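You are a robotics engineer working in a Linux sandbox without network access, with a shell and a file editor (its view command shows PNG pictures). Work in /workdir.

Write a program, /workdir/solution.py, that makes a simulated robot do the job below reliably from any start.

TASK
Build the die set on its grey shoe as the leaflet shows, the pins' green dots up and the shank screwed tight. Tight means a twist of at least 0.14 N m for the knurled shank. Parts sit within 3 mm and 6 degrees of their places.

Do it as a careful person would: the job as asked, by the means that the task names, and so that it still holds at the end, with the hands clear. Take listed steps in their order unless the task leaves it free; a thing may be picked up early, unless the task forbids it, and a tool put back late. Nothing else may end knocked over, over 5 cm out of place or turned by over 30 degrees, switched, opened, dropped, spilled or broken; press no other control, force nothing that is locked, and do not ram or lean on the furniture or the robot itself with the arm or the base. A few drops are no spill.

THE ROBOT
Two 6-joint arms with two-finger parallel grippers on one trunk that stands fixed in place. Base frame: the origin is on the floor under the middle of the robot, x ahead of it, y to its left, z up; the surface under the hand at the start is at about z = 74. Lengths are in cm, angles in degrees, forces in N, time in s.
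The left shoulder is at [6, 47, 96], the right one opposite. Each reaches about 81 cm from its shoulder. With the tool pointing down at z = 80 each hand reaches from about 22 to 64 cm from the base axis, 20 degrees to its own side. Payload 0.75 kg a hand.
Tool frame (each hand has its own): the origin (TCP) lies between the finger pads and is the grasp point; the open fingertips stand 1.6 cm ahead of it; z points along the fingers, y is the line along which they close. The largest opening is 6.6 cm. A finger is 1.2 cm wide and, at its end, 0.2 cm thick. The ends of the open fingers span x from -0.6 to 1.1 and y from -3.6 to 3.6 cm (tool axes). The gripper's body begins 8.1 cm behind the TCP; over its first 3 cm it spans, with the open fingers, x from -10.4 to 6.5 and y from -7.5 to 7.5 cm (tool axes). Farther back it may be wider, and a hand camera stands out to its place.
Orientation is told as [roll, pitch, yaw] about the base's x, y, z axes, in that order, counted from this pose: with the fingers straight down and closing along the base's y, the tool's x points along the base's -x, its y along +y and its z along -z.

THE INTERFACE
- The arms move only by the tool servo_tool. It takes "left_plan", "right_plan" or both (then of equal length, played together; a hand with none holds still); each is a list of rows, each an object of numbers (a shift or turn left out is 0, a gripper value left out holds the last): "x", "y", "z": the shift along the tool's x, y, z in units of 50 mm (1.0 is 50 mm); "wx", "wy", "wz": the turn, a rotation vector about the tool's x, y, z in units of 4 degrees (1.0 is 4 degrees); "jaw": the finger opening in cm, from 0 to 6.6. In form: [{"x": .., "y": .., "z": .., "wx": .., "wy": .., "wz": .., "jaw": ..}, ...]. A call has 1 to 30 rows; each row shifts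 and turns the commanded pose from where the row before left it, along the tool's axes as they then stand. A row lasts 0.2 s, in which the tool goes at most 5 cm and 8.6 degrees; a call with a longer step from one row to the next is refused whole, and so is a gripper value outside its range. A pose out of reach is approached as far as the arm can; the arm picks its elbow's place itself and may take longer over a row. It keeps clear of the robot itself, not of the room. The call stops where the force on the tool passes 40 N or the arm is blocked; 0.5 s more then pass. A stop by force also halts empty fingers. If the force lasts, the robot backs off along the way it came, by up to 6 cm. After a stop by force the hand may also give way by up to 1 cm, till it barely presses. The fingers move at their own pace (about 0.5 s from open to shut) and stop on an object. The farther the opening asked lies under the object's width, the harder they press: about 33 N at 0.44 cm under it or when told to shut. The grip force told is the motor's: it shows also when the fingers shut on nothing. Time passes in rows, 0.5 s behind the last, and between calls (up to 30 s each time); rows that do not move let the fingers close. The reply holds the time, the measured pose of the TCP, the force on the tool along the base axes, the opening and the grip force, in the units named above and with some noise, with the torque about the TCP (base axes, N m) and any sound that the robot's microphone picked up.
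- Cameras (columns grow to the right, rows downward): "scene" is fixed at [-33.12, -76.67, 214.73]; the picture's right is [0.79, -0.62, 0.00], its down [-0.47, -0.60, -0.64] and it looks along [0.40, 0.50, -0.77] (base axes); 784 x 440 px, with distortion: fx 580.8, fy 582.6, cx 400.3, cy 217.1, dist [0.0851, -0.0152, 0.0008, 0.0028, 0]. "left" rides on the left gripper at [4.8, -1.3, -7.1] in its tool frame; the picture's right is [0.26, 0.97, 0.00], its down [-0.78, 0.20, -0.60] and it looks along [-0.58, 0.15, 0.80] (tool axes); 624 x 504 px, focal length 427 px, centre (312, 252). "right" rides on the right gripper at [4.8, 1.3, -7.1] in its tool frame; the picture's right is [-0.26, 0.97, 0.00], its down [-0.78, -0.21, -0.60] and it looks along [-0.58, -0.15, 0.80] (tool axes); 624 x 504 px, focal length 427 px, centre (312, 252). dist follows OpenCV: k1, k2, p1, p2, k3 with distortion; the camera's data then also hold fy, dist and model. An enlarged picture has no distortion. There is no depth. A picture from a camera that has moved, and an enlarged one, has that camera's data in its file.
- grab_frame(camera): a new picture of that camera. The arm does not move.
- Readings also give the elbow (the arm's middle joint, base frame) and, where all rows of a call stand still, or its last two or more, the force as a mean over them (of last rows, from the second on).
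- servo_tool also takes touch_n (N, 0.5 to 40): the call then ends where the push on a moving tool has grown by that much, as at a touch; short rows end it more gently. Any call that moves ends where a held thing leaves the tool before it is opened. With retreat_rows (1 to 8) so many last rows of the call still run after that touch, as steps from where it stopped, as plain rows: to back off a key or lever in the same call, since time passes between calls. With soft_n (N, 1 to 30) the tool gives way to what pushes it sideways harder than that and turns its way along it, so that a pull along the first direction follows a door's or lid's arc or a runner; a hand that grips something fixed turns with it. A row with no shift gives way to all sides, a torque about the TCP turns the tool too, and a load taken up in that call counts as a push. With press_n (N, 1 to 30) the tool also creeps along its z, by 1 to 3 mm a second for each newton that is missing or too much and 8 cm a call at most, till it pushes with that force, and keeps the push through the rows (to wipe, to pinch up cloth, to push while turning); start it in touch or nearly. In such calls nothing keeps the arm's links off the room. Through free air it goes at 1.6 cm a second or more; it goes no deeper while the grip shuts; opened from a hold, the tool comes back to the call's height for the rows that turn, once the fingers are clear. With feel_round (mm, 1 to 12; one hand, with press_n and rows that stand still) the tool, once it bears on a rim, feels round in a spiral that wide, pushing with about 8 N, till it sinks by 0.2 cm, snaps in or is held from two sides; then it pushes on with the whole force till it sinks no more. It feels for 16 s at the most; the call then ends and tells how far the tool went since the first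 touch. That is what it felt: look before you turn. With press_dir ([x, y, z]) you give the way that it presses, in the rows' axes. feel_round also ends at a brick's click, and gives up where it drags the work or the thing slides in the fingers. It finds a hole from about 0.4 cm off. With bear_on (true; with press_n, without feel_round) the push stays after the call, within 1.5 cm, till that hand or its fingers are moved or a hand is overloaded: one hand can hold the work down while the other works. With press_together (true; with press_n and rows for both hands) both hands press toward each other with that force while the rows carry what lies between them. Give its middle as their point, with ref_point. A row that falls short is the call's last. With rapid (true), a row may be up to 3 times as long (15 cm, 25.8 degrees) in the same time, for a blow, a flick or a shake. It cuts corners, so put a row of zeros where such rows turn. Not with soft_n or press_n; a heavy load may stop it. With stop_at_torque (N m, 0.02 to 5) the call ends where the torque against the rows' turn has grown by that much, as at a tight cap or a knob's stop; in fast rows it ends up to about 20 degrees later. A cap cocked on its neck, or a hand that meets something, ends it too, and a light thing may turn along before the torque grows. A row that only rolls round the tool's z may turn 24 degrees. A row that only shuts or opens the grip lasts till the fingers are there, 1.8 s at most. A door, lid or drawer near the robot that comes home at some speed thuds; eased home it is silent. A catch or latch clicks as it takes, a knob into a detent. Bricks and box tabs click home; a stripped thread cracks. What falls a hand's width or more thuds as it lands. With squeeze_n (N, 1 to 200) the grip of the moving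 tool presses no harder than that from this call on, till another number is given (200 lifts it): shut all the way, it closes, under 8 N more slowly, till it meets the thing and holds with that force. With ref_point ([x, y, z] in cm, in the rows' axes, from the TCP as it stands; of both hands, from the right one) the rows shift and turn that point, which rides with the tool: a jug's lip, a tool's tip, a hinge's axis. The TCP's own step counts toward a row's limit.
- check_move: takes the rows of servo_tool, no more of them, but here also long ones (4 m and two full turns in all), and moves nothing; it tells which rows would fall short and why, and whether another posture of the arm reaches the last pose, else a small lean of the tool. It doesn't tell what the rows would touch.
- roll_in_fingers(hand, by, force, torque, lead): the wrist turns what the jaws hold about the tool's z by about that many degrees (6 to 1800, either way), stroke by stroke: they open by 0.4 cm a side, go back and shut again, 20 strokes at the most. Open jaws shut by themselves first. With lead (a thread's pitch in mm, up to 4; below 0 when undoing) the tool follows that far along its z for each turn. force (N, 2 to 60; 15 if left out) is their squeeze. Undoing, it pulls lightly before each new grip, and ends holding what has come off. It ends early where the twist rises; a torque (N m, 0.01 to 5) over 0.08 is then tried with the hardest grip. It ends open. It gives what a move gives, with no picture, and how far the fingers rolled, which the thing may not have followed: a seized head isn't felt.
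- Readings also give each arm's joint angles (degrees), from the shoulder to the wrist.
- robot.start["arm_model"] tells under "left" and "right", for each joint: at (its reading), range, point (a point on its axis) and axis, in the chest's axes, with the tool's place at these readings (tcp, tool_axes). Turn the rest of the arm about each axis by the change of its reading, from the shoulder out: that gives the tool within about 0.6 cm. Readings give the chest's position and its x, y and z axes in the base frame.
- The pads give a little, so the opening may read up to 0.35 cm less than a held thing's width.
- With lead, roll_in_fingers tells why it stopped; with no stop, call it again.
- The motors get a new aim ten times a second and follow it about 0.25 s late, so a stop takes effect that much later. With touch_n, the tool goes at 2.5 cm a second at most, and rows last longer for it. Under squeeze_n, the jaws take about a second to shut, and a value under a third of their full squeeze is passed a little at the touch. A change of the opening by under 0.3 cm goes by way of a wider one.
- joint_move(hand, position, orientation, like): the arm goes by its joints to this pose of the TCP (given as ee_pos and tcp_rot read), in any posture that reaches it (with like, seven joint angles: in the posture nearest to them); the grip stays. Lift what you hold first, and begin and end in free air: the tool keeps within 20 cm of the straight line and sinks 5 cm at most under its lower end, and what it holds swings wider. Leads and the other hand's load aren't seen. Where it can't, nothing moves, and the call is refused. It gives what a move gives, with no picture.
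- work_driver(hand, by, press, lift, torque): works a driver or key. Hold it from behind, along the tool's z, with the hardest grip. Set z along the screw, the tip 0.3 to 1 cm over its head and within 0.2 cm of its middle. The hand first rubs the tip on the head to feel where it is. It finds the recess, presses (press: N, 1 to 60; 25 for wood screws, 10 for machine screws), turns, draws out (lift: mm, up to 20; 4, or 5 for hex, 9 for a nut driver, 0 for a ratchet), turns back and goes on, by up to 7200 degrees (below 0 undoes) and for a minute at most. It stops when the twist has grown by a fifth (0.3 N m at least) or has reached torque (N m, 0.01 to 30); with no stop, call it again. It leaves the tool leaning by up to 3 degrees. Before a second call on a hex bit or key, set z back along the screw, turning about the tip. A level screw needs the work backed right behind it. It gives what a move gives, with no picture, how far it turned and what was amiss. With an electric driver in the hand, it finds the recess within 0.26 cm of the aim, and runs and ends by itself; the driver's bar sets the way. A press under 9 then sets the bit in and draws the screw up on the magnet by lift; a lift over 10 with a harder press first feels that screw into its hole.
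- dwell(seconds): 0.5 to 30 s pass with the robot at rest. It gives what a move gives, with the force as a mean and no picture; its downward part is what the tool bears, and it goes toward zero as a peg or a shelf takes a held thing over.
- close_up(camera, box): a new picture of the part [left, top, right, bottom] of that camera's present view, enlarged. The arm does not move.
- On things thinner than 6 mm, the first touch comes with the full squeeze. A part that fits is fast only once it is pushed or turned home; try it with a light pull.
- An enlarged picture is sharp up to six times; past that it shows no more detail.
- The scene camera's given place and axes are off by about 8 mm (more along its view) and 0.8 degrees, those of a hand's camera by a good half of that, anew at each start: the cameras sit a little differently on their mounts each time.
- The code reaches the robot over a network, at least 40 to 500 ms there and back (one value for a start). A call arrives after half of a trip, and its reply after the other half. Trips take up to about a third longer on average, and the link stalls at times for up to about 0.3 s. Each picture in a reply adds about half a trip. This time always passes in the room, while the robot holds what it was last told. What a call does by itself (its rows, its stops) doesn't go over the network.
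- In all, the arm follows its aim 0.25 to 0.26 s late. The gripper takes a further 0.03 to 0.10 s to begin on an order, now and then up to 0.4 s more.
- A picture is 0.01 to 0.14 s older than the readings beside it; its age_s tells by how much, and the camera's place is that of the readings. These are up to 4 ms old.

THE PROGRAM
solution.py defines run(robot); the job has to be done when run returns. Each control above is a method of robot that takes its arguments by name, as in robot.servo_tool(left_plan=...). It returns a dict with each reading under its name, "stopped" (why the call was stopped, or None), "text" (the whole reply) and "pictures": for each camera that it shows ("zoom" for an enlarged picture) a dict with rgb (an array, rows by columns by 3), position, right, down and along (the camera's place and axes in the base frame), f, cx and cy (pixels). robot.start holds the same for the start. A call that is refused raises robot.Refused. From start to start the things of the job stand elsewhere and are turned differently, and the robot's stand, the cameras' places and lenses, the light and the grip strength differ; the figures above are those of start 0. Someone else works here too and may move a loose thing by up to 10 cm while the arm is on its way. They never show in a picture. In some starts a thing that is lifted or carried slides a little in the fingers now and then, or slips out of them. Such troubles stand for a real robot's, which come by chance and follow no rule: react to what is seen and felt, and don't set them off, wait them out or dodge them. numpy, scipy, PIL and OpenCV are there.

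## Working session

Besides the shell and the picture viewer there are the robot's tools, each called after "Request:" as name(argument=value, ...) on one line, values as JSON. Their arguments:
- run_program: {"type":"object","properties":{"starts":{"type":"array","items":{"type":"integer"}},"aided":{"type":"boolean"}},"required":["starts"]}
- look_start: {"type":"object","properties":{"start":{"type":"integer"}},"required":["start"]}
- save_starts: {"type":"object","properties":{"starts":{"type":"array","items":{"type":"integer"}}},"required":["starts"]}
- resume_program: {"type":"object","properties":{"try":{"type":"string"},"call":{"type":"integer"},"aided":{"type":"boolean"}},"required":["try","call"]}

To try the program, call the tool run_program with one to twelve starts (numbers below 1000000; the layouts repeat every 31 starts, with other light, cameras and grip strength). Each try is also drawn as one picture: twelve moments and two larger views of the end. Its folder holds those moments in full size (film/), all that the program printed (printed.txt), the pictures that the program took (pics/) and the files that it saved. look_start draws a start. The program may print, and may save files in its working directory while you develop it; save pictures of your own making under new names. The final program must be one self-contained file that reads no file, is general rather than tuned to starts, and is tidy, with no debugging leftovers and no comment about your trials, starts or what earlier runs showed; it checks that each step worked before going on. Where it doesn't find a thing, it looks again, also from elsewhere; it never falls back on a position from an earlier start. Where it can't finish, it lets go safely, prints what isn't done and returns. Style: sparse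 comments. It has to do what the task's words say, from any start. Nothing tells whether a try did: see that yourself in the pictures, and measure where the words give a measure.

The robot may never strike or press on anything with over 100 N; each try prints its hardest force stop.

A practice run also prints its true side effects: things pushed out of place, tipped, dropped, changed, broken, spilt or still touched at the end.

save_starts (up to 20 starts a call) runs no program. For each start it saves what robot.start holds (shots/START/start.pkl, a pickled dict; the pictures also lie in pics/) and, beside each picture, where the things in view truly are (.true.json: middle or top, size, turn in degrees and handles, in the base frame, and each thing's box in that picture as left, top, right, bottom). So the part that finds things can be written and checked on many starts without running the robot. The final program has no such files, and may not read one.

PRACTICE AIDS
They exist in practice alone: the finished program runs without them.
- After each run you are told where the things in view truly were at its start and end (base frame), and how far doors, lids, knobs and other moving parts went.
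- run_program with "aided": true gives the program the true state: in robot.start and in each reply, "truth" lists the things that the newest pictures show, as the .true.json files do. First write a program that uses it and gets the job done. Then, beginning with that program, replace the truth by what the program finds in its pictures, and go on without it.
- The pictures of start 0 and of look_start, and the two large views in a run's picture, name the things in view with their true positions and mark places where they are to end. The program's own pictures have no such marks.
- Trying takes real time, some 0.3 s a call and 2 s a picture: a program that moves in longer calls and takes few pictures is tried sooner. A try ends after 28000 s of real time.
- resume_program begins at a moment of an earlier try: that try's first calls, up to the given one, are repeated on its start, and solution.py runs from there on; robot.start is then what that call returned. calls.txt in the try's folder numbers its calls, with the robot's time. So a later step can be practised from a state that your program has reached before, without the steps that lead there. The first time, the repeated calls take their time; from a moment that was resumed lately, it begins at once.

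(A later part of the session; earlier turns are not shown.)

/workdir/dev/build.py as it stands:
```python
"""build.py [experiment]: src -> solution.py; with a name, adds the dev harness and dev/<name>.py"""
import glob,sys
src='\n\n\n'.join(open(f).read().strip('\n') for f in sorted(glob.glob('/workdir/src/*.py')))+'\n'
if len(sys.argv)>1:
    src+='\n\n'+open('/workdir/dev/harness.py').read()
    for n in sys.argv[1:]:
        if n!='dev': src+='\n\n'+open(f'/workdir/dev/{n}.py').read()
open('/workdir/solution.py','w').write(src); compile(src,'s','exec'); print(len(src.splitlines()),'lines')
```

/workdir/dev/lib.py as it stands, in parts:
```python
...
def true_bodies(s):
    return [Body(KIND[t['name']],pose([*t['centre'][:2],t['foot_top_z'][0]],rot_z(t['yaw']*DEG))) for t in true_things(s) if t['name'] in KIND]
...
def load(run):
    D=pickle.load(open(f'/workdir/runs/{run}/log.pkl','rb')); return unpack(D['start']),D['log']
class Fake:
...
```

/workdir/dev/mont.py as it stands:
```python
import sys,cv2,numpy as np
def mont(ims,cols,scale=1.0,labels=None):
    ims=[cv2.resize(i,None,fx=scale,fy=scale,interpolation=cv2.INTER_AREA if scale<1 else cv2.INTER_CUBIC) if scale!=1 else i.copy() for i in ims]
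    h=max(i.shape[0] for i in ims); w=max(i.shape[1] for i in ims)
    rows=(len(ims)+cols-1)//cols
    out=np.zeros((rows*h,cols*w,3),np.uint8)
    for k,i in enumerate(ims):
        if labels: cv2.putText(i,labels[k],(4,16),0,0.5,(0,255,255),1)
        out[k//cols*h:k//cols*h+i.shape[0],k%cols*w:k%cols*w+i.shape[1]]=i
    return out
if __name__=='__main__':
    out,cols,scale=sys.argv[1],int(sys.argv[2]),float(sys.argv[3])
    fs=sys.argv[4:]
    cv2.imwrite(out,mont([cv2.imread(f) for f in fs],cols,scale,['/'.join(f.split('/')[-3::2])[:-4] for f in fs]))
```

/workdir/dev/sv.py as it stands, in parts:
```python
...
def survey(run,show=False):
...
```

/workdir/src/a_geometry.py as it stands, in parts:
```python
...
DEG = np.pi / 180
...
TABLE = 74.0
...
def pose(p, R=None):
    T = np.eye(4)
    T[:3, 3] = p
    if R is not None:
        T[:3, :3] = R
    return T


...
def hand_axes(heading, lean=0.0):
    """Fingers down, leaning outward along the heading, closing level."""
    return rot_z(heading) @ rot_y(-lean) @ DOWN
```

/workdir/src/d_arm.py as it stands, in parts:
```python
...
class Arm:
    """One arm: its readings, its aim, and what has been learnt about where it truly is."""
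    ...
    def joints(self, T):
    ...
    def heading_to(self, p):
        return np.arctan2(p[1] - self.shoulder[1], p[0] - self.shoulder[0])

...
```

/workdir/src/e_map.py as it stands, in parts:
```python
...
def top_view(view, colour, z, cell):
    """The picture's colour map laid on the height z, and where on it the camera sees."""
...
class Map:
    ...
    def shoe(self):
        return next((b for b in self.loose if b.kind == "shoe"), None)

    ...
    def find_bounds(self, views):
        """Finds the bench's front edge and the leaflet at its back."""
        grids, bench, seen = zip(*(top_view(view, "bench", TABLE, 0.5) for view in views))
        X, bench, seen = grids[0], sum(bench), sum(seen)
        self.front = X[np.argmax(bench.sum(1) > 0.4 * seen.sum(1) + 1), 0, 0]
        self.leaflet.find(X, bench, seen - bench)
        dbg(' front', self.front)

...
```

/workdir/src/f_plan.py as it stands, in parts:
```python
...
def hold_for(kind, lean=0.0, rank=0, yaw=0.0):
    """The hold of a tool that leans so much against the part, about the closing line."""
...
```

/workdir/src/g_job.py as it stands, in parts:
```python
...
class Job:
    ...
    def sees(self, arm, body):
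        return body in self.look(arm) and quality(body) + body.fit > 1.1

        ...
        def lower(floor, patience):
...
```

```bash
cd /workdir; cat > dev/t_front.py <<'E'
from sv import *
for run in sys.argv[1:]:
    M,views=survey(os.path.basename(run)); M.find_bounds(views)
    g,b,s=zip(*(top_view(v,"bench",TABLE,.5) for v in views)); r=(sum(b).sum(1)/(sum(s).sum(1)+1))[:40:2]
    print(run,M.shoe and M.shoe.xy,r.round(1))
E
python3 dev/t_front.py runs/023* runs/022_start10[28] runs/020_start10[01] runs/021*; python3 dev/build.py dev
```

```text
 front 17.5
runs/023_start103 [40.155 16.051] [0.  0.  0.  1.  1.  1.  1.  1.  1.  0.9 0.8 0.8 0.8 0.8 0.8 0.8 0.9 1.  1.  1. ]
 front 16.5
runs/023_start109 [39.81  15.061] [0.  0.  0.9 1.  1.  1.  1.  1.  1.  1.  1.  1.  0.9 0.8 0.8 0.8 0.8 0.8 0.9 1. ]
 front 16.5
runs/023_start117 [39.816 14.964] [0.  0.2 1.  1.  1.  1.  0.9 0.9 0.9 0.9 0.9 0.9 1.  1.  1.  1.  1.  1.  1.  0.9]
 front 22.5
runs/023_start119 [44.978  9.566] [0.  0.  0.  0.1 0.1 0.1 0.2 0.4 1.  1.  1.  1.  1.  1.  0.9 0.9 0.8 0.8 0.7 0.8]
 front 16.5
runs/022_start102 [44.854 11.246] [0.  0.4 0.5 0.3 0.3 0.3 0.4 0.6 1.  1.  1.  1.  1.  1.  0.9 0.9 1.  1.  1.  1. ]
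 front 17.0
runs/022_start108 [39.994 15.457] [0.  0.  1.  1.  1.  1.  1.  1.  1.  1.  0.9 0.8 0.7 0.8 0.8 0.8 0.8 0.9 1.  1. ]
 front 16.0
runs/020_start100 [34.526  9.026] [0.  0.6 1.  0.9 1.  1.  0.9 0.9 0.8 0.8 0.8 0.8 0.9 1.  1.  0.9 0.8 0.8 0.8 0.8]
 front 17.0
runs/020_start101 [45.348 10.711] [0.  0.  0.6 0.4 0.4 0.4 0.5 0.5 0.9 1.  1.  1.  1.  1.  0.9 0.8 0.8 0.8 0.8 0.8]
 front 17.0
runs/021_start104 [40.367 14.973] [0.  0.  0.8 1.  1.  1.  1.  1.  1.  1.  1.  1.  1.  1.  0.9 0.8 0.8 0.8 0.9 0.9]
 front 16.5
runs/021_start105 [39.915 15.776] [0.  0.2 0.8 1.  1.  1.  1.  1.  1.  1.  1.  0.9 0.8 0.8 0.7 0.8 0.8 0.9 1.  1. ]
 front 18.0
runs/021_start106 [40.798 10.203] [0.  0.  0.  1.  0.9 1.  1.  1.  1.  1.  1.  1.  1.  1.  1.  0.9 0.9 0.8 0.8 0.8]
 front 27.0
runs/021_start107 [50.153 10.056] [0.  0.  0.1 0.1 0.2 0.2 0.2 0.2 0.2 0.2 0.2 0.3 0.4 1.  1.  1.  1.  1.  1.  0.9]
1847 lines
```

```bash
cd /workdir; sed -i 's/bench.sum(1) > 0.4 \* seen.sum(1) + 1/bench.sum(1) > 0.8 * seen.sum(1) + 1/' src/e_map.py; python3 dev/t_front.py runs/022_start102 runs/020_start101 runs/021_start107 | grep front; python3 dev/build.py dev
```

```text
 front 22.5
 front 23.0
 front 28.0
1847 lines
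```

Request:
run_program(starts=[103,117,119,125,127,128], aided=true)

```text
start 103: the program ran to its end; ended at 810 s after 576 calls; force stops 0; side effects: none; picture: runs/025_start103/film.png
truly, at the start (base frame, cm): passed pin middle [53.9, 12.8, 77.6], turned -14.0 degrees; die spring middle [30.0, 26.0, 75.1], turned 179.0 degrees; guide bush middle [29.4, 6.6, 75.0], turned -107.0 degrees; passed pin middle [37.5, 50.3, 77.6], turned -171.0 degrees; die spring middle [34.0, 37.7, 75.1], turned -70.0 degrees; guide bush middle [40.1, 28.9, 75.0], turned -174.0 degrees; die button middle [26.7, -0.8, 78.1], turned -91.0 degrees; stop post middle [26.5, -12.8, 78.6], turned -91.0 degrees; top plate middle [55.0, -7.5, 75.1], turned 110.0 degrees; round punch middle [42.8, -15.8, 76.4], turned -22.0 degrees; knurled shank middle [42.7, -3.9, 76.4], turned -119.0 degrees; die shoe middle [40.1, 15.5, 75.2], turned -90.0 degrees; punch holder middle [26.6, -6.8, 76.0], turned -91.0 degrees; leaflet middle [69.6, 25.2, 87.3], turned -86.0 degrees
truly, at the end (base frame, cm): passed pin middle [41.7, 9.9, 78.1], turned -15.0 degrees; die spring middle [41.8, 9.8, 77.6], turned 174.0 degrees; guide bush middle [41.7, 9.9, 79.7], turned -92.0 degrees; passed pin middle [41.8, 21.1, 78.1], turned 139.0 degrees; die spring middle [41.8, 21.2, 77.6], turned -88.0 degrees; guide bush middle [41.9, 21.1, 79.7], turned 180.0 degrees; die button middle [41.8, 15.5, 76.6], turned -59.0 degrees; stop post middle [37.0, 15.5, 77.1], turned -66.0 degrees; top plate middle [41.8, 15.5, 80.4], turned 89.0 degrees; knurled shank middle [41.8, 15.5, 83.2], turned 161.0 degrees; spool carton middle [30.6, -45.5, 75.6], turned -87.0 degrees; card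 box left inner wall middle [36.6, -57.6, 74.1], turned to 0.0 degrees (shut 90.0, open 0.0); card box left wall top middle [36.6, -61.0, 74.1], turned to 0.0 degrees (shut 90.0, open 0.0); card box left front ear middle [26.9, -65.0, 74.1], turned to 0.0 degrees (shut 90.0, open 0.0); card box left outer wall middle [36.6, -64.5, 74.1], turned to 0.0 degrees (shut 90.0, open 0.0)
truly, parts that move: card box left inner wall turns from 90 (shut) to 0 (open) degrees: 0 at the start, 0 to 0 on the way, 0 at the end; card box left wall top turns from 90 (shut) to 0 (open) degrees: 0 at the start, 0 to 0 on the way, 0 at the end; card box left outer wall turns from 90 (shut) to 0 (open) degrees: 0 at the start, 0 to 0 on the way, 0 at the end; card box left back ear turns from 90 (shut) to 0 (open) degrees: 0 at the start, 0 to 0 on the way, 0 at the end; card box left front ear turns from 90 (shut) to 0 (open) degrees: 0 at the start, 0 to 0 on the way, 0 at the end
The die set is built and its shank is tight.

start 117: the program ran to its end; ended at 780 s after 584 calls; force stops 0; side effects: none; picture: runs/025_start117/film.png
truly, at the start (base frame, cm): passed pin middle [52.8, 19.7, 77.6], turned 154.0 degrees; die spring middle [48.0, -7.0, 75.1], turned 10.0 degrees; guide bush middle [47.8, 39.6, 75.0], turned 16.0 degrees; passed pin middle [36.7, 41.9, 77.6], turned -157.0 degrees; die spring middle [57.5, 27.5, 75.1], turned -158.0 degrees; guide bush middle [38.9, 33.0, 75.0], turned -116.0 degrees; die button middle [39.1, -4.2, 78.1], turned -98.0 degrees; stop post middle [37.3, -16.1, 78.6], turned -98.0 degrees; top plate middle [24.3, 20.2, 75.1], turned -103.0 degrees; round punch middle [46.0, 2.1, 76.4], turned -123.0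 degrees; knurled shank middle [60.6, -12.6, 76.4], turned 87.0 degrees; punch holder middle [38.2, -10.2, 76.0], turned -98.0 degrees; die shoe middle [40.1, 15.5, 75.2], turned -90.0 degrees; leaflet middle [73.6, 15.8, 87.3], turned -88.0 degrees
truly, at the end (base frame, cm): passed pin middle [41.7, 9.9, 78.1], turned 136.0 degrees; guide bush middle [41.7, 9.9, 79.7], turned -21.0 degrees; passed pin middle [41.8, 21.1, 78.1], turned 172.0 degrees; guide bush middle [41.9, 21.1, 79.7], turned -137.0 degrees; stop post middle [37.0, 15.5, 77.1], turned -73.0 degrees; top plate middle [41.8, 15.5, 80.4], turned -91.0 degrees; knurled shank middle [41.8, 15.5, 83.2], turned 146.0 degrees; spool carton middle [30.6, -45.5, 75.6], turned -87.0 degrees; card box left inner wall middle [36.6, -57.6, 74.1], turned to 0.0 degrees (shut 90.0, open 0.0); card box left wall top middle [36.6, -61.0, 74.1], turned to 0.0 degrees (shut 90.0, open 0.0); card box left front ear middle [26.9, -65.0, 74.1], turned to 0.0 degrees (shut 90.0, open 0.0); card box left outer wall middle [36.6, -64.5, 74.1], turned to 0.0 degrees (shut 90.0, open 0.0); card box left back ear middle [46.3, -65.0, 74.1], turned to 0.0 degrees (shut 90.0, open 0.0)
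truly, parts that move: card box left inner wall turns from 90 (shut) to 0 (open) degrees: 0 at the start, 0 to 0 on the way, 0 at the end; card box left front ear turns from 90 (shut) to 0 (open) degrees: 0 at the start, 0 to 0 on the way, 0 at the end; card box left wall top turns from 90 (shut) to 0 (open) degrees: 0 at the start, 0 to 0 on the way, 0 at the end; card box left outer wall turns from 90 (shut) to 0 (open) degrees: 0 at the start, 0 to 0 on the way, 0 at the end; card box left back ear turns from 90 (shut) to 0 (open) degrees: 0 at the start, 0 to 0 on the way, 0 at the end
The die set is built and its shank is tight.

start 119: the program ran to its end; ended at 770 s after 478 calls; force stops 0; side effects: none; picture: runs/025_start119/film.png
truly, at the start (base frame, cm): passed pin middle [49.3, 33.4, 77.6], turned -165.0 degrees; die spring middle [54.1, -3.0, 75.1], turned 63.0 degrees; passed pin middle [63.9, 36.5, 77.6], turned -126.0 degrees; die spring middle [46.5, 39.9, 75.1], turned -69.0 degrees; guide bush middle [55.1, 17.1, 75.0], turned -77.0 degrees; die button middle [34.7, -11.7, 78.1], turned -105.0 degrees; stop post middle [31.6, -23.2, 78.6], turned -105.0 degrees; top plate middle [48.4, -28.8, 75.1], turned -135.0 degrees; round punch middle [44.0, -9.5, 76.4], turned -7.0 degrees; knurled shank middle [53.9, 7.1, 76.4], turned -11.0 degrees; punch holder middle [33.2, -17.5, 76.0], turned -105.0 degrees; die shoe middle [45.1, 10.5, 75.2], turned -90.0 degrees
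truly, at the end (base frame, cm): passed pin middle [46.8, 16.1, 78.1], turned 174.0 degrees; die spring middle [46.8, 4.9, 77.6], turned 72.0 degrees; guide bush middle [46.8, 16.1, 79.7], turned -103.0 degrees; passed pin middle [46.8, 4.9, 78.1], turned -109.0 degrees; die spring middle [46.8, 16.1, 77.6], turned -113.0 degrees; guide bush middle [46.8, 4.9, 79.7], turned -97.0 degrees; stop post middle [42.0, 10.5, 77.1], turned -83.0 degrees; top plate middle [46.8, 10.4, 80.4], turned -90.0 degrees; round punch middle [46.8, 10.4, 80.3], turned 13.0 degrees; knurled shank middle [55.3, 20.2, 75.7], turned 23.0 degrees; spool carton middle [35.6, -50.5, 75.6], turned -87.0 degrees; card box left inner wall middle [41.6, -62.6, 74.1], turned to 0.0 degrees (shut 90.0, open 0.0); punch holder middle [33.3, -17.4, 76.0], turned -105.0 degrees; card box left wall top middle [41.6, -66.0, 74.1], turned to 0.0 degrees (shut 90.0, open 0.0); card box left front ear middle [31.9, -70.0, 74.1], turned to 0.0 degrees (shut 90.0, open 0.0); card box left outer wall middle [41.6, -69.5, 74.1], turned to 0.0 degrees (shut 90.0, open 0.0)
truly, parts that move: card box left inner wall turns from 90 (shut) to 0 (open) degrees: 0 at the start, 0 to 0 on the way, 0 at the end; card box left wall top turns from 90 (shut) to 0 (open) degrees: 0 at the start, 0 to 0 on the way, 0 at the end; card box left front ear turns from 90 (shut) to 0 (open) degrees: 0 at the start, 0 to 0 on the way, 0 at the end; card box left outer wall turns from 90 (shut) to 0 (open) degrees: 0 at the start, 0 to 0 on the way, 0 at the end
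Stopped, as the shank did not get to its place: no hand can take the shank. Not done: shank, tightening the shank.

start 125: the program ran to its end; ended at 1065 s after 622 calls; force stops 0; side effects: none; picture: runs/025_start125/film.png
truly, at the start (base frame, cm): passed pin middle [38.3, 27.9, 77.6], turned 21.0 degrees; die spring middle [62.4, 0.7, 75.1], turned -138.0 degrees; guide bush middle [32.1, 32.0, 75.0], turned -114.0 degrees; passed pin middle [63.4, 20.8, 77.6], turned -78.0 degrees; die spring middle [30.3, 18.8, 75.1], turned -122.0 degrees; guide bush middle [45.0, 26.2, 75.0], turned -61.0 degrees; die button middle [36.1, -6.0, 78.1], turned -90.0 degrees; stop post middle [36.1, -18.0, 78.6], turned -90.0 degrees; top plate middle [54.4, -11.6, 75.1], turned -144.0 degrees; round punch middle [42.5, -13.1, 76.4], turned -72.0 degrees; punch holder middle [36.1, -12.0, 76.0], turned -90.0 degrees; die shoe middle [45.1, 10.5, 75.2], turned -90.0 degrees
truly, at the end (base frame, cm): passed pin middle [46.8, 16.1, 78.1], turned 12.0 degrees; die spring middle [46.8, 4.9, 77.6], turned 172.0 degrees; guide bush middle [46.8, 16.1, 79.7], turned -114.0 degrees; passed pin middle [46.7, 4.9, 78.1], turned -105.0 degrees; guide bush middle [46.7, 4.9, 79.7], turned -88.0 degrees; stop post middle [42.0, 10.5, 77.1], turned -68.0 degrees; top plate middle [46.8, 10.6, 80.4], turned -91.0 degrees; knurled shank middle [46.8, 10.6, 83.2], turned 150.0 degrees; spool carton middle [35.6, -50.5, 75.6], turned -87.0 degrees; card box left inner wall middle [41.6, -62.6, 74.1], turned to 0.0 degrees (shut 90.0, open 0.0); card box left front ear middle [31.9, -70.0, 74.1], turned to 0.0 degrees (shut 90.0, open 0.0); card box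 left wall top middle [41.6, -66.0, 74.1], turned to 0.0 degrees (shut 90.0, open 0.0); card box left outer wall middle [41.6, -69.5, 74.1], turned to 0.0 degrees (shut 90.0, open 0.0)
truly, parts that move: card box left inner wall turns from 90 (shut) to 0 (open) degrees: 0 at the start, 0 to 0 on the way, 0 at the end; card box left wall top turns from 90 (shut) to 0 (open) degrees: 0 at the start, 0 to 0 on the way, 0 at the end; card box left front ear turns from 90 (shut) to 0 (open) degrees: 0 at the start, 0 to 0 on the way, 0 at the end; card box left outer wall turns from 90 (shut) to 0 (open) degrees: 0 at the start, 0 to 0 on the way, 0 at the end
The die set is built and its shank is tight.

start 127: the program ran to its end; ended at 1185 s after 705 calls; force stops 0; side effects: none; picture: runs/025_start127/film.png
truly, at the start (base frame, cm): passed pin middle [58.8, -6.9, 77.6], turned 38.0 degrees; die spring middle [61.3, 31.4, 75.1], turned 98.0 degrees; guide bush middle [62.0, 19.8, 75.0], turned 31.0 degrees; passed pin middle [58.2, 5.9, 77.6], turned 89.0 degrees; die spring middle [38.9, 40.8, 75.1], turned 55.0 degrees; guide bush middle [50.9, 24.2, 75.0], turned 25.0 degrees; die button middle [43.4, -4.9, 78.1], turned -94.0 degrees; stop post middle [42.5, -16.9, 78.6], turned -94.0 degrees; top plate middle [58.5, -19.4, 75.1], turned 2.0 degrees; round punch middle [43.6, -23.8, 76.4], turned 13.0 degrees; knurled shank middle [32.5, -17.6, 76.4], turned 126.0 degrees; punch holder middle [43.0, -10.9, 76.0], turned -94.0 degrees; die shoe middle [50.1, 10.5, 75.2], turned -90.0 degrees
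truly, at the end (base frame, cm): passed pin middle [52.0, 6.2, 78.1], turned 50.0 degrees; die spring middle [52.1, 6.1, 77.6], turned 82.0 degrees; guide bush middle [52.0, 6.2, 79.7], turned 18.0 degrees; passed pin middle [51.3, 17.3, 78.1], turned 101.0 degrees; guide bush middle [51.3, 17.4, 79.7], turned 26.0 degrees; stop post middle [46.9, 11.4, 77.1], turned -49.0 degrees; top plate middle [51.7, 11.8, 80.4], turned 93.0 degrees; knurled shank middle [51.7, 11.8, 83.7], turned 117.0 degrees; spool carton middle [40.6, -50.5, 75.6], turned -87.0 degrees; card box left inner wall middle [46.6, -62.6, 74.1], turned to 0.0 degrees (shut 90.0, open 0.0); card box left front ear middle [36.9, -70.0, 74.1], turned to 0.0 degrees (shut 90.0, open 0.0); card box left wall top middle [46.6, -66.0, 74.1], turned to 0.0 degrees (shut 90.0, open 0.0)
truly, parts that move: card box left inner wall turns from 90 (shut) to 0 (open) degrees: 0 at the start, 0 to 0 on the way, 0 at the end; card box left front ear turns from 90 (shut) to 0 (open) degrees: 0 at the start, 0 to 0 on the way, 0 at the end; card box left wall top turns from 90 (shut) to 0 (open) degrees: 0 at the start, 0 to 0 on the way, 0 at the end; card box left outer wall turns from 90 (shut) to 0 (open) degrees: 0 at the start, 0 to 0 on the way, 0 at the end
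Stopped, as the fingers did not close on the shank. Not done: tightening the shank.

start 128: the program ran to its end; ended at 910 s after 585 calls; force stops 0; side effects: none; picture: runs/025_start128/film.png
truly, at the start (base frame, cm): passed pin middle [57.9, 39.5, 77.6], turned 177.0 degrees; die spring middle [39.3, 30.2, 75.1], turned -52.0 degrees; guide bush middle [32.4, 4.4, 75.0], turned 52.0 degrees; passed pin middle [61.1, 10.8, 77.6], turned 174.0 degrees; die spring middle [62.5, 17.8, 75.1], turned 146.0 degrees; guide bush middle [50.9, 22.9, 75.0], turned -180.0 degrees; die button middle [39.9, -8.8, 78.1], turned -96.0 degrees; stop post middle [38.6, -20.7, 78.6], turned -96.0 degrees; top plate middle [60.7, -22.3, 75.1], turned -176.0 degrees; round punch middle [45.8, -14.0, 76.4], turned -177.0 degrees; knurled shank middle [34.9, 20.2, 76.4], turned -177.0 degrees; punch holder middle [39.3, -14.8, 76.0], turned -96.0 degrees; die shoe middle [45.1, 10.5, 75.2], turned -90.0 degrees
truly, at the end (base frame, cm): passed pin middle [46.8, 16.1, 78.1], turned 147.0 degrees; guide bush middle [46.9, 16.1, 79.7], turned 68.0 degrees; passed pin middle [46.7, 4.9, 78.1], turned 153.0 degrees; guide bush middle [46.7, 4.9, 79.7], turned 157.0 degrees; stop post middle [42.0, 10.5, 77.1], turned -84.0 degrees; top plate middle [46.8, 10.5, 80.4], turned -91.0 degrees; knurled shank middle [46.8, 10.5, 83.2], turned 174.0 degrees; spool carton middle [35.6, -50.5, 75.6], turned -87.0 degrees; card box left inner wall middle [41.6, -62.6, 74.1], turned to 0.0 degrees (shut 90.0, open 0.0); card box left wall top middle [41.6, -66.0, 74.1], turned to 0.0 degrees (shut 90.0, open 0.0); card box left front ear middle [31.9,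 -70.0, 74.1], turned to 0.0 degrees (shut 90.0, open 0.0); card box left outer wall middle [41.6, -69.5, 74.1], turned to 0.0 degrees (shut 90.0, open 0.0)
truly, parts that move: card box left inner wall turns from 90 (shut) to 0 (open) degrees: 0 at the start, 0 to 0 on the way, 0 at the end; card box left wall top turns from 90 (shut) to 0 (open) degrees: 0 at the start, 0 to 0 on the way, 0 at the end; card box left outer wall turns from 90 (shut) to 0 (open) degrees: 0 at the start, 0 to 0 on the way, 0 at the end; card box left front ear turns from 90 (shut) to 0 (open) degrees: 0 at the start, 0 to 0 on the way, 0 at the end
The die set is built and its shank is tight.
```

```bash
cd /workdir; dev/s 025 "" 16; dev/d start127 | tail -32 | cut -c1-170
```

```text
## 025_start103 [575]  screwed ([41.8, 15.5, 83.2], [80.7, 85.6], 0, 161.0)
[96] STOPPED stopped in row 7 (left hand): the held thing left the tool; the commanded pose is now the measured one
[96] TROUBLE the pin has slipped out of the hand
[100] examine pin [53.64 13.89 77.61] 0.25 1.23 ([53.6, 13.2, 77.6], [74.0, 81.2], 0, -6.0)
[102] examine pin [53.67 13.84 77.56] 1.61 1.02 ([53.6, 13.2, 77.6], [74.0, 81.2], 0, -6.0)
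[181] SLID spring [-0.03 0.03 0.04 7.19 6.45 -0.06] 1.01
[214] home 3 0.01 0.67 8.9 ([41.8, 9.8, 77.6], [76.5, 78.7], 0, 174.0)
[270] TROUBLE the bush is not where it was
[274] examine bush [31.08 13.34 75.03] 0.83 1.16 ([31.1, 12.8, 75.0], [74.0, 76.0], 0, -106.0)
[276] examine bush [31.12 13.29 74.91] 1.17 1.04 ([31.1, 12.8, 75.0], [74.0, 76.0], 0, -106.0)
## 025_start117 [583]  screwed ([41.8, 15.5, 83.2], [80.7, 85.6], 0, 146.0)
[65] home 1 0.04 1.31 10.0 ([41.8, 15.5, 76.6], [75.6, 77.6], 0, -84.0)
[463] SLID shank [0.01 0. -0.33 0.06 0.02 0.] 1.02
## 025_start119 [477] TROUBLE no hand can take the shank
[77] SLID button [0.01 -0.01 0.04 -5.11 -5.9 -0.03] 0.56
[84] home 1 0.07 1.41 6.5 ([46.8, 10.5, 76.6], [75.6, 77.6], 0, -83.0)
[143] home 1 0.09 0.79 7.2 ([42.0, 10.5, 77.1], [75.4, 78.7], 1, -82.0)
[152] examine pin [63.94 35.4 77.59] 0.19 1.13 ([63.9, 36.5, 77.6], [74.0, 81.2], 0, -126.0)
[154] examine pin [63.9 35.37 77.61] 0.13 1.30 ([63.9, 36.5, 77.6], [74.0, 81.2], 0, -126.0)
[267] TROUBLE the spring is not where it was
[271] examine spring [40.8 42.44 75.1] 0.44 1.15 ([40.6, 43.3, 75.1], [74.0, 76.2], 0, -63.0)
[273] examine spring [40.81 42.34 75.14] 0.18 1.17 ([40.6, 43.3, 75.1], [74.0, 76.2], 0, -63.0)
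[471] STOPPED stopped in row 15 (left hand): the held thing left the tool; the commanded pose is now the measured one
[471] TROUBLE the shank has slipped out of the hand
[475] examine shank [55.18 19.2 75.79] 109.31 1.04 ([55.3, 20.2, 75.7], [72.5, 78.9], 110, 23.0)
[477] examine shank [55.2 19.14 75.77] 108.71 1.28 ([55.3, 20.2, 75.7], [72.5, 78.9], 110, 23.0)
[477] TROUBLE no hand can take the shank
[477] TROUBLE no hand can take the shank
[477] TROUBLE no hand can take the shank
[477] TROUBLE no hand can take the shank
## 025_start125 [621]  screwed ([46.8, 10.6, 83.2], [80.7, 85.6], 0, 150.0)
[53] SLID button [0.02 -0.03 0.41 -0.31 -0.1 -0.] 0.63
[184] SLID spring [0.3 -0.25 -0.17 2.33 2.73 0.02] 0.63
[363] TROUBLE the plate is not where it was
[367] examine plate [37.13 15.65 75.01] 0.16 1.15 ([36.1, 15.4, 75.1], [74.0, 76.3], 0, -89.0)
[369] examine plate [37.12 15.5 74.78] 3.34 1.22 ([36.1, 15.4, 75.1], [74.0, 76.3], 0, -89.0)
[509] TROUBLE the hand does not get to the shank
[524] SLID shank [-0.06 0.15 0.29 -0.05 -0.05 0.] 1.13
## 025_start127 [687] PIC left 0.4s bush:0.55/0.34 shank:0.45/0.43 pin:0.40/0.54 | absent []
[25] TROUBLE the button is not where it was
[29] examine button [42.9 -3.35 79.41] 65.46 0.59 ([43.4, -4.9, 78.1], [77.1, 79.1], 0, -94.0)
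[31] examine button [43.1 -3.35 78.48] 3.81 0.92 ([43.4, -4.9, 78.1], [77.1, 79.1], 0, -94.0)
[33] examine button [43.21 -3.41 78.44] 0.35 0.75 ([43.4, -4.9, 78.1], [77.1, 79.1], 0, -94.0)
[59] SLID button [-0.05 0.04 0.13 -6.19 -7.41 -0.01] 0.75
[76] home 1 0.13 0.62 5.2 ([51.8, 10.5, 76.6], [75.6, 77.6], 0, -84.0)
[112] TROUBLE the post is not where it was
[116] examine post [29.43 9.29 75.62] 3.20 1.16 ([29.7, 8.0, 75.6], [74.0, 77.3], 0, -74.0)
[118] examine post [29.3 9.17 75.67] 3.64 1.16 ([29.7, 8.0, 75.6], [74.0, 77.3], 0, -74.0)
[131] SLID post [-0.03 0.04 0.32 -0.32 -0.1 0.] 0.96
[215] SLID pin [0.41 -0.46 -0.34 12.35 10.47 0.22] 0.7
[215] TROUBLE the pin has slid in the fingers
[217] SLID pin [0.1 -0.53 -0.22 -1.87 -0.23 0.06] 0.57
[226] SLID pin [-0.13 0.66 0.28 1.58 0.37 -0.05] 0.88
[233] home 1 0.31 1.21 3.7 ([39.4, 7.2, 77.8], [73.9, 81.6], 15, 76.0)
[270] home 1 0.08 0.27 9.0 ([51.8, 16.1, 78.1], [74.5, 81.7], 0, 99.0)
## 025_start128 [584]  screwed ([46.8, 10.5, 83.2], [80.7, 85.6], 0, 174.0)
[461] SLID punch [-0.01 0.02 0.01 3.21 3.88 -0.1] 0.88
[614] PIC right 0.4s shoe:0.92/0.94 holder:0.89/0.99 shank:0.82/0.84 | absent []
[620] PIC right 0.4s holder:0.92/1.00 shank:0.76/0.98 | absent []
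[622] PIC right 0.4s shoe:0.94/1.00 holder:0.96/1.00 spring:0.65/0.88 shank:0.73/0.98 post:0.94/0.68 button:0.30/0.67 | absent []
[624] PIC right 0.2s shank:0.71/0.96 | absent []
[625] sink 0 0.0 [0.09 -0.04 0.45] [-0.15 0.29] 2.6
[626] sink 0 0.0 [0.1 -0.04 0.23] [-0.2 0.2] 8.3
[627] sink 0 0.0 [0.11 -0.03 0.23] [-0.24 0.11] 8.4
[628] sink 2.5 0.0 [0.08 -0.03 0.21] [0.03 -0.01] 6.1
[629] sink 2.0 None [0.08 -0.05 0.2] [0.03 -0.] 6.6
[630] PIC right 0.1s shank:0.71/0.96 | absent []
[630] home 0 0.19711961673473866 0.6223548909197667 6.6 ([33.4, -1.3, 76.5], [74.0, 78.9], 0, 136.0)
[634] PIC right 0.3s shoe:0.97/1.00 shank:0.73/0.80 post:0.92/1.00 | absent []
[634] ===== shank left 8 0.0 [33.12 -0.13] 0 -> [51.47 11.97 81.3] 0 13
[637] PIC left 0.3s shoe:0.93/1.00 holder:0.89/0.99 shank:0.80/0.69 | absent []
[639] PIC left 0.2s holder:0.93/0.98 shank:0.80/0.78 | absent []
[645] PIC left 0.2s holder:0.93/0.98 shank:0.73/0.93 | absent []
[647] PIC left 0.4s plate:0.76/0.90 bush:0.89/0.76 bush:0.88/0.95 shank:0.72/0.97 punch:0.82/0.71 pin:0.75/0.79 pin:0.93/0.68 | absent []
[650] PIC left 0.3s plate:0.75/0.91 bush:0.93/0.92 bush:0.94/0.69 shank:0.71/0.97 pin:0.93/1.00 | absent []
[655] entry [0.05 0.03 1.63] [-0.05 -0.05] -2.5
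[656] sink 0 None [0.08 -0.03 1.6] [-0.07 0.09] 0.8
[657] sink 1.5 None [-0.07 -0.24 0.93] [0.47 0.81] 1.6
[658] sink 0 0.0 [0.04 -0.13 0.85] [0.16 0.55] -2.0
[659] sink 2.5 0.0 [-0.14 -0.2 0.4] [0.45 0.45] 0.9
[660] sink 0 0.0 [-0.03 -0.04 0.1] [0.27 0.21] 4.5
[661] sink 2.0 None [-0.06 -0.02 0.09] [0.22 0.13] 9.1
[662] PIC left 0.2s plate:0.86/0.92 bush:0.92/0.91 shank:0.71/0.96 pin:0.80/0.76 | absent []
[662] home 0 0.08961461497092671 0.19903603669497902 9.1 ([51.9, 10.4, 83.8], [81.3, 86.2], 0, 156.0)
[666] PIC left 0.4s plate:0.81/0.89 bush:0.90/0.81 bush:0.90/1.00 shank:0.80/0.92 pin:0.87/0.81 | absent []
[666] sits True [-0. -0.1 0.03] 0.4 1.23 ([51.8, 10.4, 83.8], [81.3, 86.2], 0, 156.0)
[668] PIC left 0.4s shoe:0.87/0.76 holder:0.87/1.00 plate:0.87/0.92 bush:0.91/0.67 shank:0.84/0.78 pin:0.78/0.59 post:0.87/0.68 | absent []
[679] PIC left 0.3s | absent [('shank', 0.18), ('pin', 0.02), ('post', -0.07)]
[687] PIC left 0.4s bush:0.55/0.34 shank:0.45/0.43 pin:0.40/0.54 | absent []
```

```bash
cd /workdir; cat dev/ov.py dev/rd.py; python3 dev/rd.py 025_start127 666 700; python3 dev/ov.py 025_start127 2 0.55 666 668 679 687
```

```text
"""ov.py run cols scale calls..."""
from lib import *
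cv2.imwrite('v/a.png',mont([cv2.imread(f'runs/{sys.argv[1]}/o/{int(i):04d}.jpg') for i in sys.argv[4:]],int(sys.argv[2]),float(sys.argv[3])))
"""rd.py run side a b: readings"""
from lib import *
st,L=load(sys.argv[1]); h=sys.argv[2]
for i in range(int(sys.argv[3]),int(sys.argv[4])+1):
    n,k,r=L[i-1]
    if h+'_ee_pos' in r: print(i,n[:5],len(k.get(h+'_plan',[])),r.get('clock'),r[h+'_ee_pos'],r[h+'_tcp_rot'],r[h+'_gripper_width'],r[h+'_finger_force'],r[h+'_wrist_force'],(r.get('stopped') or '')[:60])
    else: print(i,n,[(t['centre'],t['tilt']) for t in r.get('truth') or [] if len(sys.argv)>5 and sys.argv[5] in t['name']])Traceback (most recent call last):
  File "/workdir/dev/rd.py", line 4, in <module>
    for i in range(int(sys.argv[3]),int(sys.argv[4])+1):
                                        ~~~~~~~~^^^
IndexError: list index out of range
```

```bash
cd /workdir; python3 dev/rd.py 025_start127 left 664 700 plate
```

```text
664 servo 3 1049.0 [52.5, 11.44, 84.08] [-1.6, -1.7, -37.1] 5.08 0.2 [-4.8, 1.9, -2.0] 
665 servo 4 1050.5 [52.2, 11.66, 87.83] [-1.7, -1.8, -37.2] 5.08 0.0 [2.5, -2.7, -5.1] 
666 grab_frame [([51.8, 10.4, 80.4], 0)]
667 servo 6 1053.2 [49.02, 14.33, 92.54] [-0.9, 4.8, -37.3] 5.17 0.1 [2.4, -2.4, -3.1] 
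668 grab_frame [([51.8, 10.4, 80.4], 0)]
669 servo 30 1060.7 [50.37, 13.01, 91.41] [-1.2, 4.9, -37.3] 5.17 0.1 [-14.3, 10.9, -2.3] 
670 servo 30 1067.6 [51.3, 12.23, 88.73] [-1.2, 6.0, -37.2] 5.17 0.1 [7.7, -4.9, -2.8] 
671 servo 23 1068.5 [51.26, 12.25, 88.61] [-1.2, 6.2, -37.2] 5.17 0.1 [7.0, -6.6, -1.7] 
672 servo 30 1075.2 [51.79, 11.98, 89.84] [-1.0, 3.8, -37.5] 5.17 0.0 [-2.7, 1.1, 1.5] 
673 servo 5 1077.0 [51.79, 12.09, 88.05] [-1.1, 5.2, -37.5] 5.17 0.1 [2.0, -1.8, -4.9] 
674 servo 15 1080.7 [52.38, 11.65, 90.37] [-1.1, 1.6, -37.3] 5.17 0.2 [-2.2, 1.7, 2.0] 
675 servo 5 1082.5 [51.58, 12.22, 84.79] [-1.1, 7.4, -37.0] 5.17 0.1 [9.8, -6.6, -3.5] 
676 servo 30 1084.6 [52.32, 11.68, 88.35] [-1.1, 3.0, -37.2] 5.17 0.1 [-0.7, 0.2, 2.2] 
677 servo 5 1086.3 [52.02, 11.9, 88.06] [-1.1, 4.3, -37.2] 5.17 0.0 [-2.9, 3.3, 2.0] 
678 servo 22 1091.5 [51.68, 12.18, 85.11] [-1.1, 6.9, -37.1] 5.17 0.0 [7.8, -6.1, -3.3] 
679 grab_frame [([51.8, 10.4, 80.4], 0)]
680 servo 30 1098.9 [52.11, 12.02, 86.24] [-0.6, 5.3, -37.2] 5.17 0.1 [-2.0, 1.9, 1.9] 
681 servo 7 1101.0 [52.41, 11.72, 86.49] [-0.9, 4.0, -37.3] 5.17 0.0 [-1.9, 0.4, 3.0] 
682 servo 3 1102.0 [52.44, 11.7, 86.49] [-0.9, 3.9, -37.3] 5.17 0.0 [-0.2, 0.6, 1.6] 
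683 servo 2 1103.1 [51.79, 12.17, 82.61] [-0.9, 7.8, -37.1] 5.17 0.3 [3.8, -3.3, -4.8] 
684 servo 19 1107.6 [53.07, 11.29, 88.98] [-0.8, 0.2, -37.4] 5.17 0.0 [-1.9, 1.3, 1.6] 
685 servo 27 1113.2 [52.4, 11.57, 84.93] [-0.8, 4.4, -37.0] 5.17 0.0 [1.7, -0.3, 1.4] 
686 servo 9 1115.7 [50.75, 8.94, 84.86] [3.7, -1.0, 92.6] 5.29 2.8 [5.9, -11.8, 1.5] 
687 grab_frame [([51.7, 10.7, 81.0], 7)]
688 servo 21 1121.5 [50.91, 10.11, 84.6] [4.4, -2.5, 91.3] 5.2 0.1 [-9.0, -4.1, 0.7] 
689 servo 30 1128.5 [54.22, 15.7, 82.27] [5.8, -5.5, 98.8] 5.2 0.1 [3.6, -3.5, 3.4] 
690 servo 13 1131.8 [54.5, 16.17, 82.65] [5.7, -5.6, 98.8] 5.22 0.7 [-5.7, 1.8, 3.5] 
691 servo 14 1135.3 [54.36, 15.0, 82.15] [4.9, -4.4, 95.0] 5.24 1.3 [7.1, 3.7, -2.0] 
692 servo 22 1140.4 [52.05, 9.04, 87.58] [0.2, 1.0, 92.6] 5.24 1.7 [2.2, 0.3, 13.9] 
693 servo 8 1142.3 [50.94, 10.04, 83.61] [4.8, -2.9, 92.3] 5.06 0.1 [0.5, 0.2, 14.4] 
694 servo 22 1147.6 [51.65, 10.52, 83.87] [4.5, -2.0, 90.5] 5.06 0.1 [-1.6, -2.9, 10.3] 
695 servo 4 1149.3 [53.24, 12.81, 84.01] [4.0, -2.5, 94.4] 5.17 0.1 [-7.1, 5.0, -0.1] 
696 servo 30 1156.1 [52.53, 12.06, 82.61] [4.8, -2.9, 93.3] 5.17 0.0 [4.7, -2.7, -1.7] 
697 servo 12 1159.2 [52.47, 11.82, 82.87] [4.7, -2.8, 93.0] 5.2 0.1 [-3.4, 4.0, -1.4] 
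698 servo 30 1165.9 [52.27, 11.36, 84.36] [4.1, -2.3, 92.5] 5.17 0.1 [-1.9, 2.8, 1.2] 
699 servo 1 1166.8 [52.32, 11.32, 84.52] [4.0, -2.2, 92.5] 5.17 0.0 [-2.5, 1.9, 2.0] 
700 servo 1 1167.7 [52.29, 11.84, 82.74] [5.3, -3.1, 92.5] 5.17 0.1 [0.7, 0.2, -1.8] 
```

View /workdir/v/a.png

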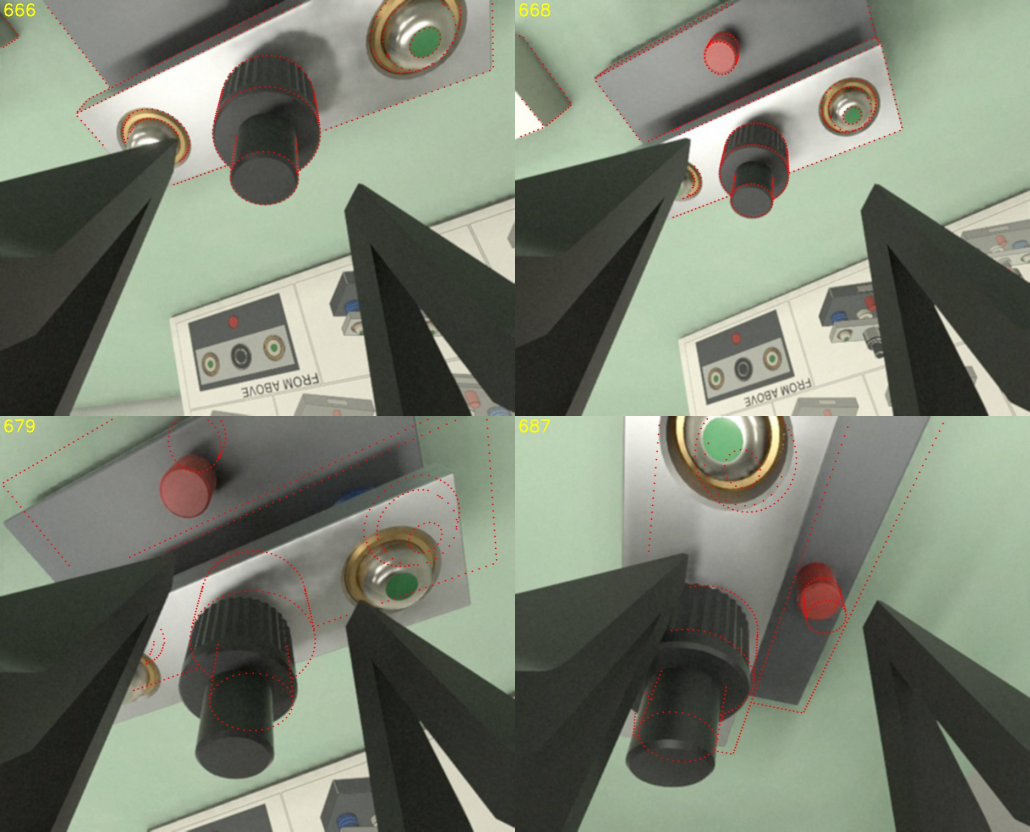

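```bash
cd /workdir; cat > /tmp/a.py <<'E'
import sys; sys.path.insert(0,'dev')
from lib import *
st,L=load('025_start127'); arm=Arm(Fake(st),'left'); print(arm.links,arm.shoulder,st['arm_model']['left']['range'])
for i in list(range(660,688)):
    r=L[i-1][2]
    if 'left_joint angles' in r: print(i,r['left_joint angles'],r['left_ee_pos'])
c=collections.Counter()
for s in range(31):
    b=[b for b in true_bodies(s) if b.kind=='shoe'][0]; c[tuple(b.xy.round(1))]+=1
for xy,n in c.items():
    h=hold_for('shank'); o=[]
    for lean in (0,4,8):
      for dz in (0,1,2,5):
        p=np.r_[xy[0]+1.7,xy[1],74+7.3+1.2+1.62+dz]; o.append(round(arm.joints(pose(p,hand_axes(arm.heading_to(p),lean*DEG)))[2]/DEG))
    print(xy,n,o)
E
python3 /tmp/a.py
```

```text
[30.586 30.002 19.972] [ 6.   47.   95.99] [[-175.0, 175.0], [-104.0, 70.0], [0.0, 0.0], [2.0, 178.0], [-175.0, 175.0], [-105.0, 126.0], [-175.0, 175.0]]
660 [36.9, 56.0, 0.0, 41.4, 1.5, 81.0, -0.5] [52.51, 11.43, 84.07]
661 [36.9, 55.8, 0.0, 41.7, 1.6, 80.7, -0.5] [52.52, 11.46, 84.06]
663 [36.9, 56.0, 0.0, 41.4, 1.6, 81.0, -0.6] [52.51, 11.43, 84.05]
664 [36.9, 56.0, 0.0, 41.2, 1.6, 81.1, -0.5] [52.5, 11.44, 84.08]
665 [36.9, 53.2, 0.0, 39.5, 1.7, 85.5, -0.5] [52.2, 11.66, 87.83]
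667 [36.9, 46.0, 0.0, 44.2, 0.9, 94.7, -0.3] [49.02, 14.33, 92.54]
669 [37.1, 53.6, 0.0, 32.0, 1.2, 99.3, -0.1] [50.37, 13.01, 91.41]
670 [37.1, 64.4, 0.0, 16.0, 1.3, 105.6, 0.2] [51.3, 12.23, 88.73]
671 [37.1, 64.4, 0.0, 16.2, 1.3, 105.6, 0.2] [51.26, 12.25, 88.61]
672 [37.1, 64.8, 0.0, 12.9, 1.0, 106.2, -0.2] [51.79, 11.98, 89.84]
673 [36.9, 67.0, 0.0, 12.1, 1.1, 106.2, -0.3] [51.79, 12.09, 88.05]
674 [36.9, 64.5, 0.0, 12.3, 1.1, 104.8, -0.1] [52.38, 11.65, 90.37]
675 [37.0, 67.9, 0.0, 16.7, 1.2, 102.8, 0.2] [51.58, 12.22, 84.79]
676 [37.0, 66.3, 0.0, 12.7, 1.1, 104.0, 0.0] [52.32, 11.68, 88.35]
677 [36.9, 66.3, 0.0, 13.4, 1.1, 104.6, -0.1] [52.02, 11.9, 88.06]
678 [36.9, 67.6, 0.0, 16.7, 1.1, 102.7, 0.0] [51.68, 12.18, 85.11]
680 [37.0, 68.6, 0.0, 12.4, 0.6, 104.3, -0.1] [52.11, 12.02, 86.24]
681 [36.9, 68.5, 0.0, 12.0, 0.9, 103.6, -0.2] [52.41, 11.72, 86.49]
682 [36.9, 68.8, 0.0, 11.4, 0.9, 103.7, -0.2] [52.44, 11.7, 86.49]
683 [36.9, 72.0, 0.0, 12.7, 0.9, 103.2, 0.1] [51.79, 12.17, 82.61]
684 [36.9, 65.9, 0.0, 12.4, 0.8, 102.0, -0.3] [53.07, 11.29, 88.98]
685 [37.1, 68.8, 0.0, 14.4, 0.8, 101.2, 0.2] [52.4, 11.57, 84.93]
686 [39.8, 69.0, 0.0, 14.2, 1.8, 100.2, 132.6] [50.75, 8.94, 84.86]
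(np.float64(45.1), np.float64(10.5)) 11 [48, 47, 46, 43, 54, 53, 53, 50, 60, 59, 58, 56]
(np.float64(40.1), np.float64(10.5)) 4 [63, 62, 61, 59, 67, 67, 66, 64, 72, 72, 71, 69]
(np.float64(50.1), np.float64(10.5)) 2 [25, 24, 22, 16, 35, 34, 33, 29, 43, 42, 41, 38]
(np.float64(40.1), np.float64(15.5)) 12 [74, 74, 73, 71, 78, 78, 77, 75, 82, 82, 81, 79]
(np.float64(35.1), np.float64(10.5)) 2 [74, 73, 73, 70, 78, 78, 77, 75, 82, 82, 81, 79]
```

```bash
cd /workdir; cat dev/x_restore.py dev/x_drop.py; cat runs/025_start127/calls.txt | sed -n '1,3p;664,668p' | cut -c1-150; ls runs/025_start127 runs/019_start47; du -sh runs; df -h . | tail -1
```

```text
def restore(robot,run='017_start47'):
    S=pickle.load(open(f'/workdir/runs/{run}/state.pkl','rb'))
    job=Job.__new__(Job); job.robot=robot; job.arms=[]
    for d in S['arms']:
        a=Arm.__new__(Arm); a.__dict__.update(d); a.robot=robot; a.take(robot.start); job.arms.append(a)
    W=job.world=Map.__new__(Map); W.arms=job.arms; W.P=S['P']; W.loose=[]; W.built=[]
    W.leaflet=Leaflet.__new__(Leaflet); W.leaflet.T=S['leaflet']
    for k,T,slot in S['loose']: b=Body(k,T); b.slot=slot; W.loose.append(b)
    for k,seat in S['built']: b=Body(k,W.shoe.T@seat); b.seat=seat; W.built.append(b)
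    job.out=job.arms[0]
    return job
def main(robot):
    job=Job(robot); job.survey(); W=job.world; rng=np.random.default_rng(int(abs(robot.start['left_ee_pos'][0])*1000))
    order=list(rng.permutation(len(STEPS)))
    order=[i for i in order if STEPS[i][0]!='plate']+[8]
    for i in order:
        kind,seat,entries=STEPS[i]
        try:
            if not W.of(kind) or not W.shoe: continue
            c=[b for b in W.of(kind) if not getattr(b,'dropped',0) and b in FIRST(W)]
            if not c: continue
            body=c[0]; goal=W.shoe.T@pose(seat)
            carry=next_carry(W,body,goal); arm=carry.arm
            job.pick(arm,body,carry.grip)
            turn=job.holding_turn(arm,body,carry.goal,arm.grip)
            call=arm.call
            def dropping(name,**k):
                rows=k[arm.side+'_plan']; j=rng.integers(1,len(rows)); rows[j]['jaw']=min(6.6,arm.jaw+.6); dbg('drop at',j,len(rows)); return call(name,**k)
            robot.grab_frame(camera='scene'); before=robot.truth
            arm.call=dropping
            job.travel(arm,shifted(carry.goal@turn@inv(arm.grip),(max(entries)*(carry.goal is goal)+4)*UP))
            del arm.call
            arm.held=None; W.forget(body); arm.call('dwell',seconds=3)
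            job.travel(arm,pose([30,35*arm.sign,104],DOWN),jaw=OPEN)
            robot.grab_frame(camera='scene')
            moved=[t for t in robot.truth if t['name'] in KIND and (t['tilt']>5 or KIND[t['name']]==kind) and not any(o['name']==t['name'] and norm(np.array(o['centre'])-t['centre'])<.5 for o in before)]
            dbg('DROP',kind,body.xy,carry.goal[:2,3],[(KIND[t['name']],t['centre'],t['tilt']) for t in moved])
            for t in moved[:2]:
                if t['tilt']>5 or t['foot_top_z'][0]>74.3:
                    for d,sl,tu in ((30,10,0),(16,25,50),(16,25,-50)):
                        job.look_at(np.array(t['centre'])+(d>20)*np.r_[rng.normal(0,4,2),0],d,sl,tu,enough=9); dbg('SHOT',KIND[t['name']],t['centre'],t['tilt'],t['yaw'])
        except Trouble as t:
            dbg('TROUBLE',t); job.empty_hands()
_F=[]
def FIRST(W):
    if not _F: _F.extend(W.loose)
    return _F
1 3.2 s servo_tool
2 5.8 s servo_tool
3 6.0 s grab_frame
664 1049.0 s servo_tool
665 1050.5 s servo_tool
666 1050.7 s grab_frame
667 1053.2 s servo_tool
668 1053.5 s grab_frame
runs/019_start47:
calls.txt
dbg.txt
film
film.png
log.pkl
pics
printed.txt
solution.py

runs/025_start127:
calls.txt
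dbg.txt
film
film.png
log.pkl
o
pics
printed.txt
solution.py
3.0G	runs
/dev/vda        252G  4.6G   77G   6% /
```

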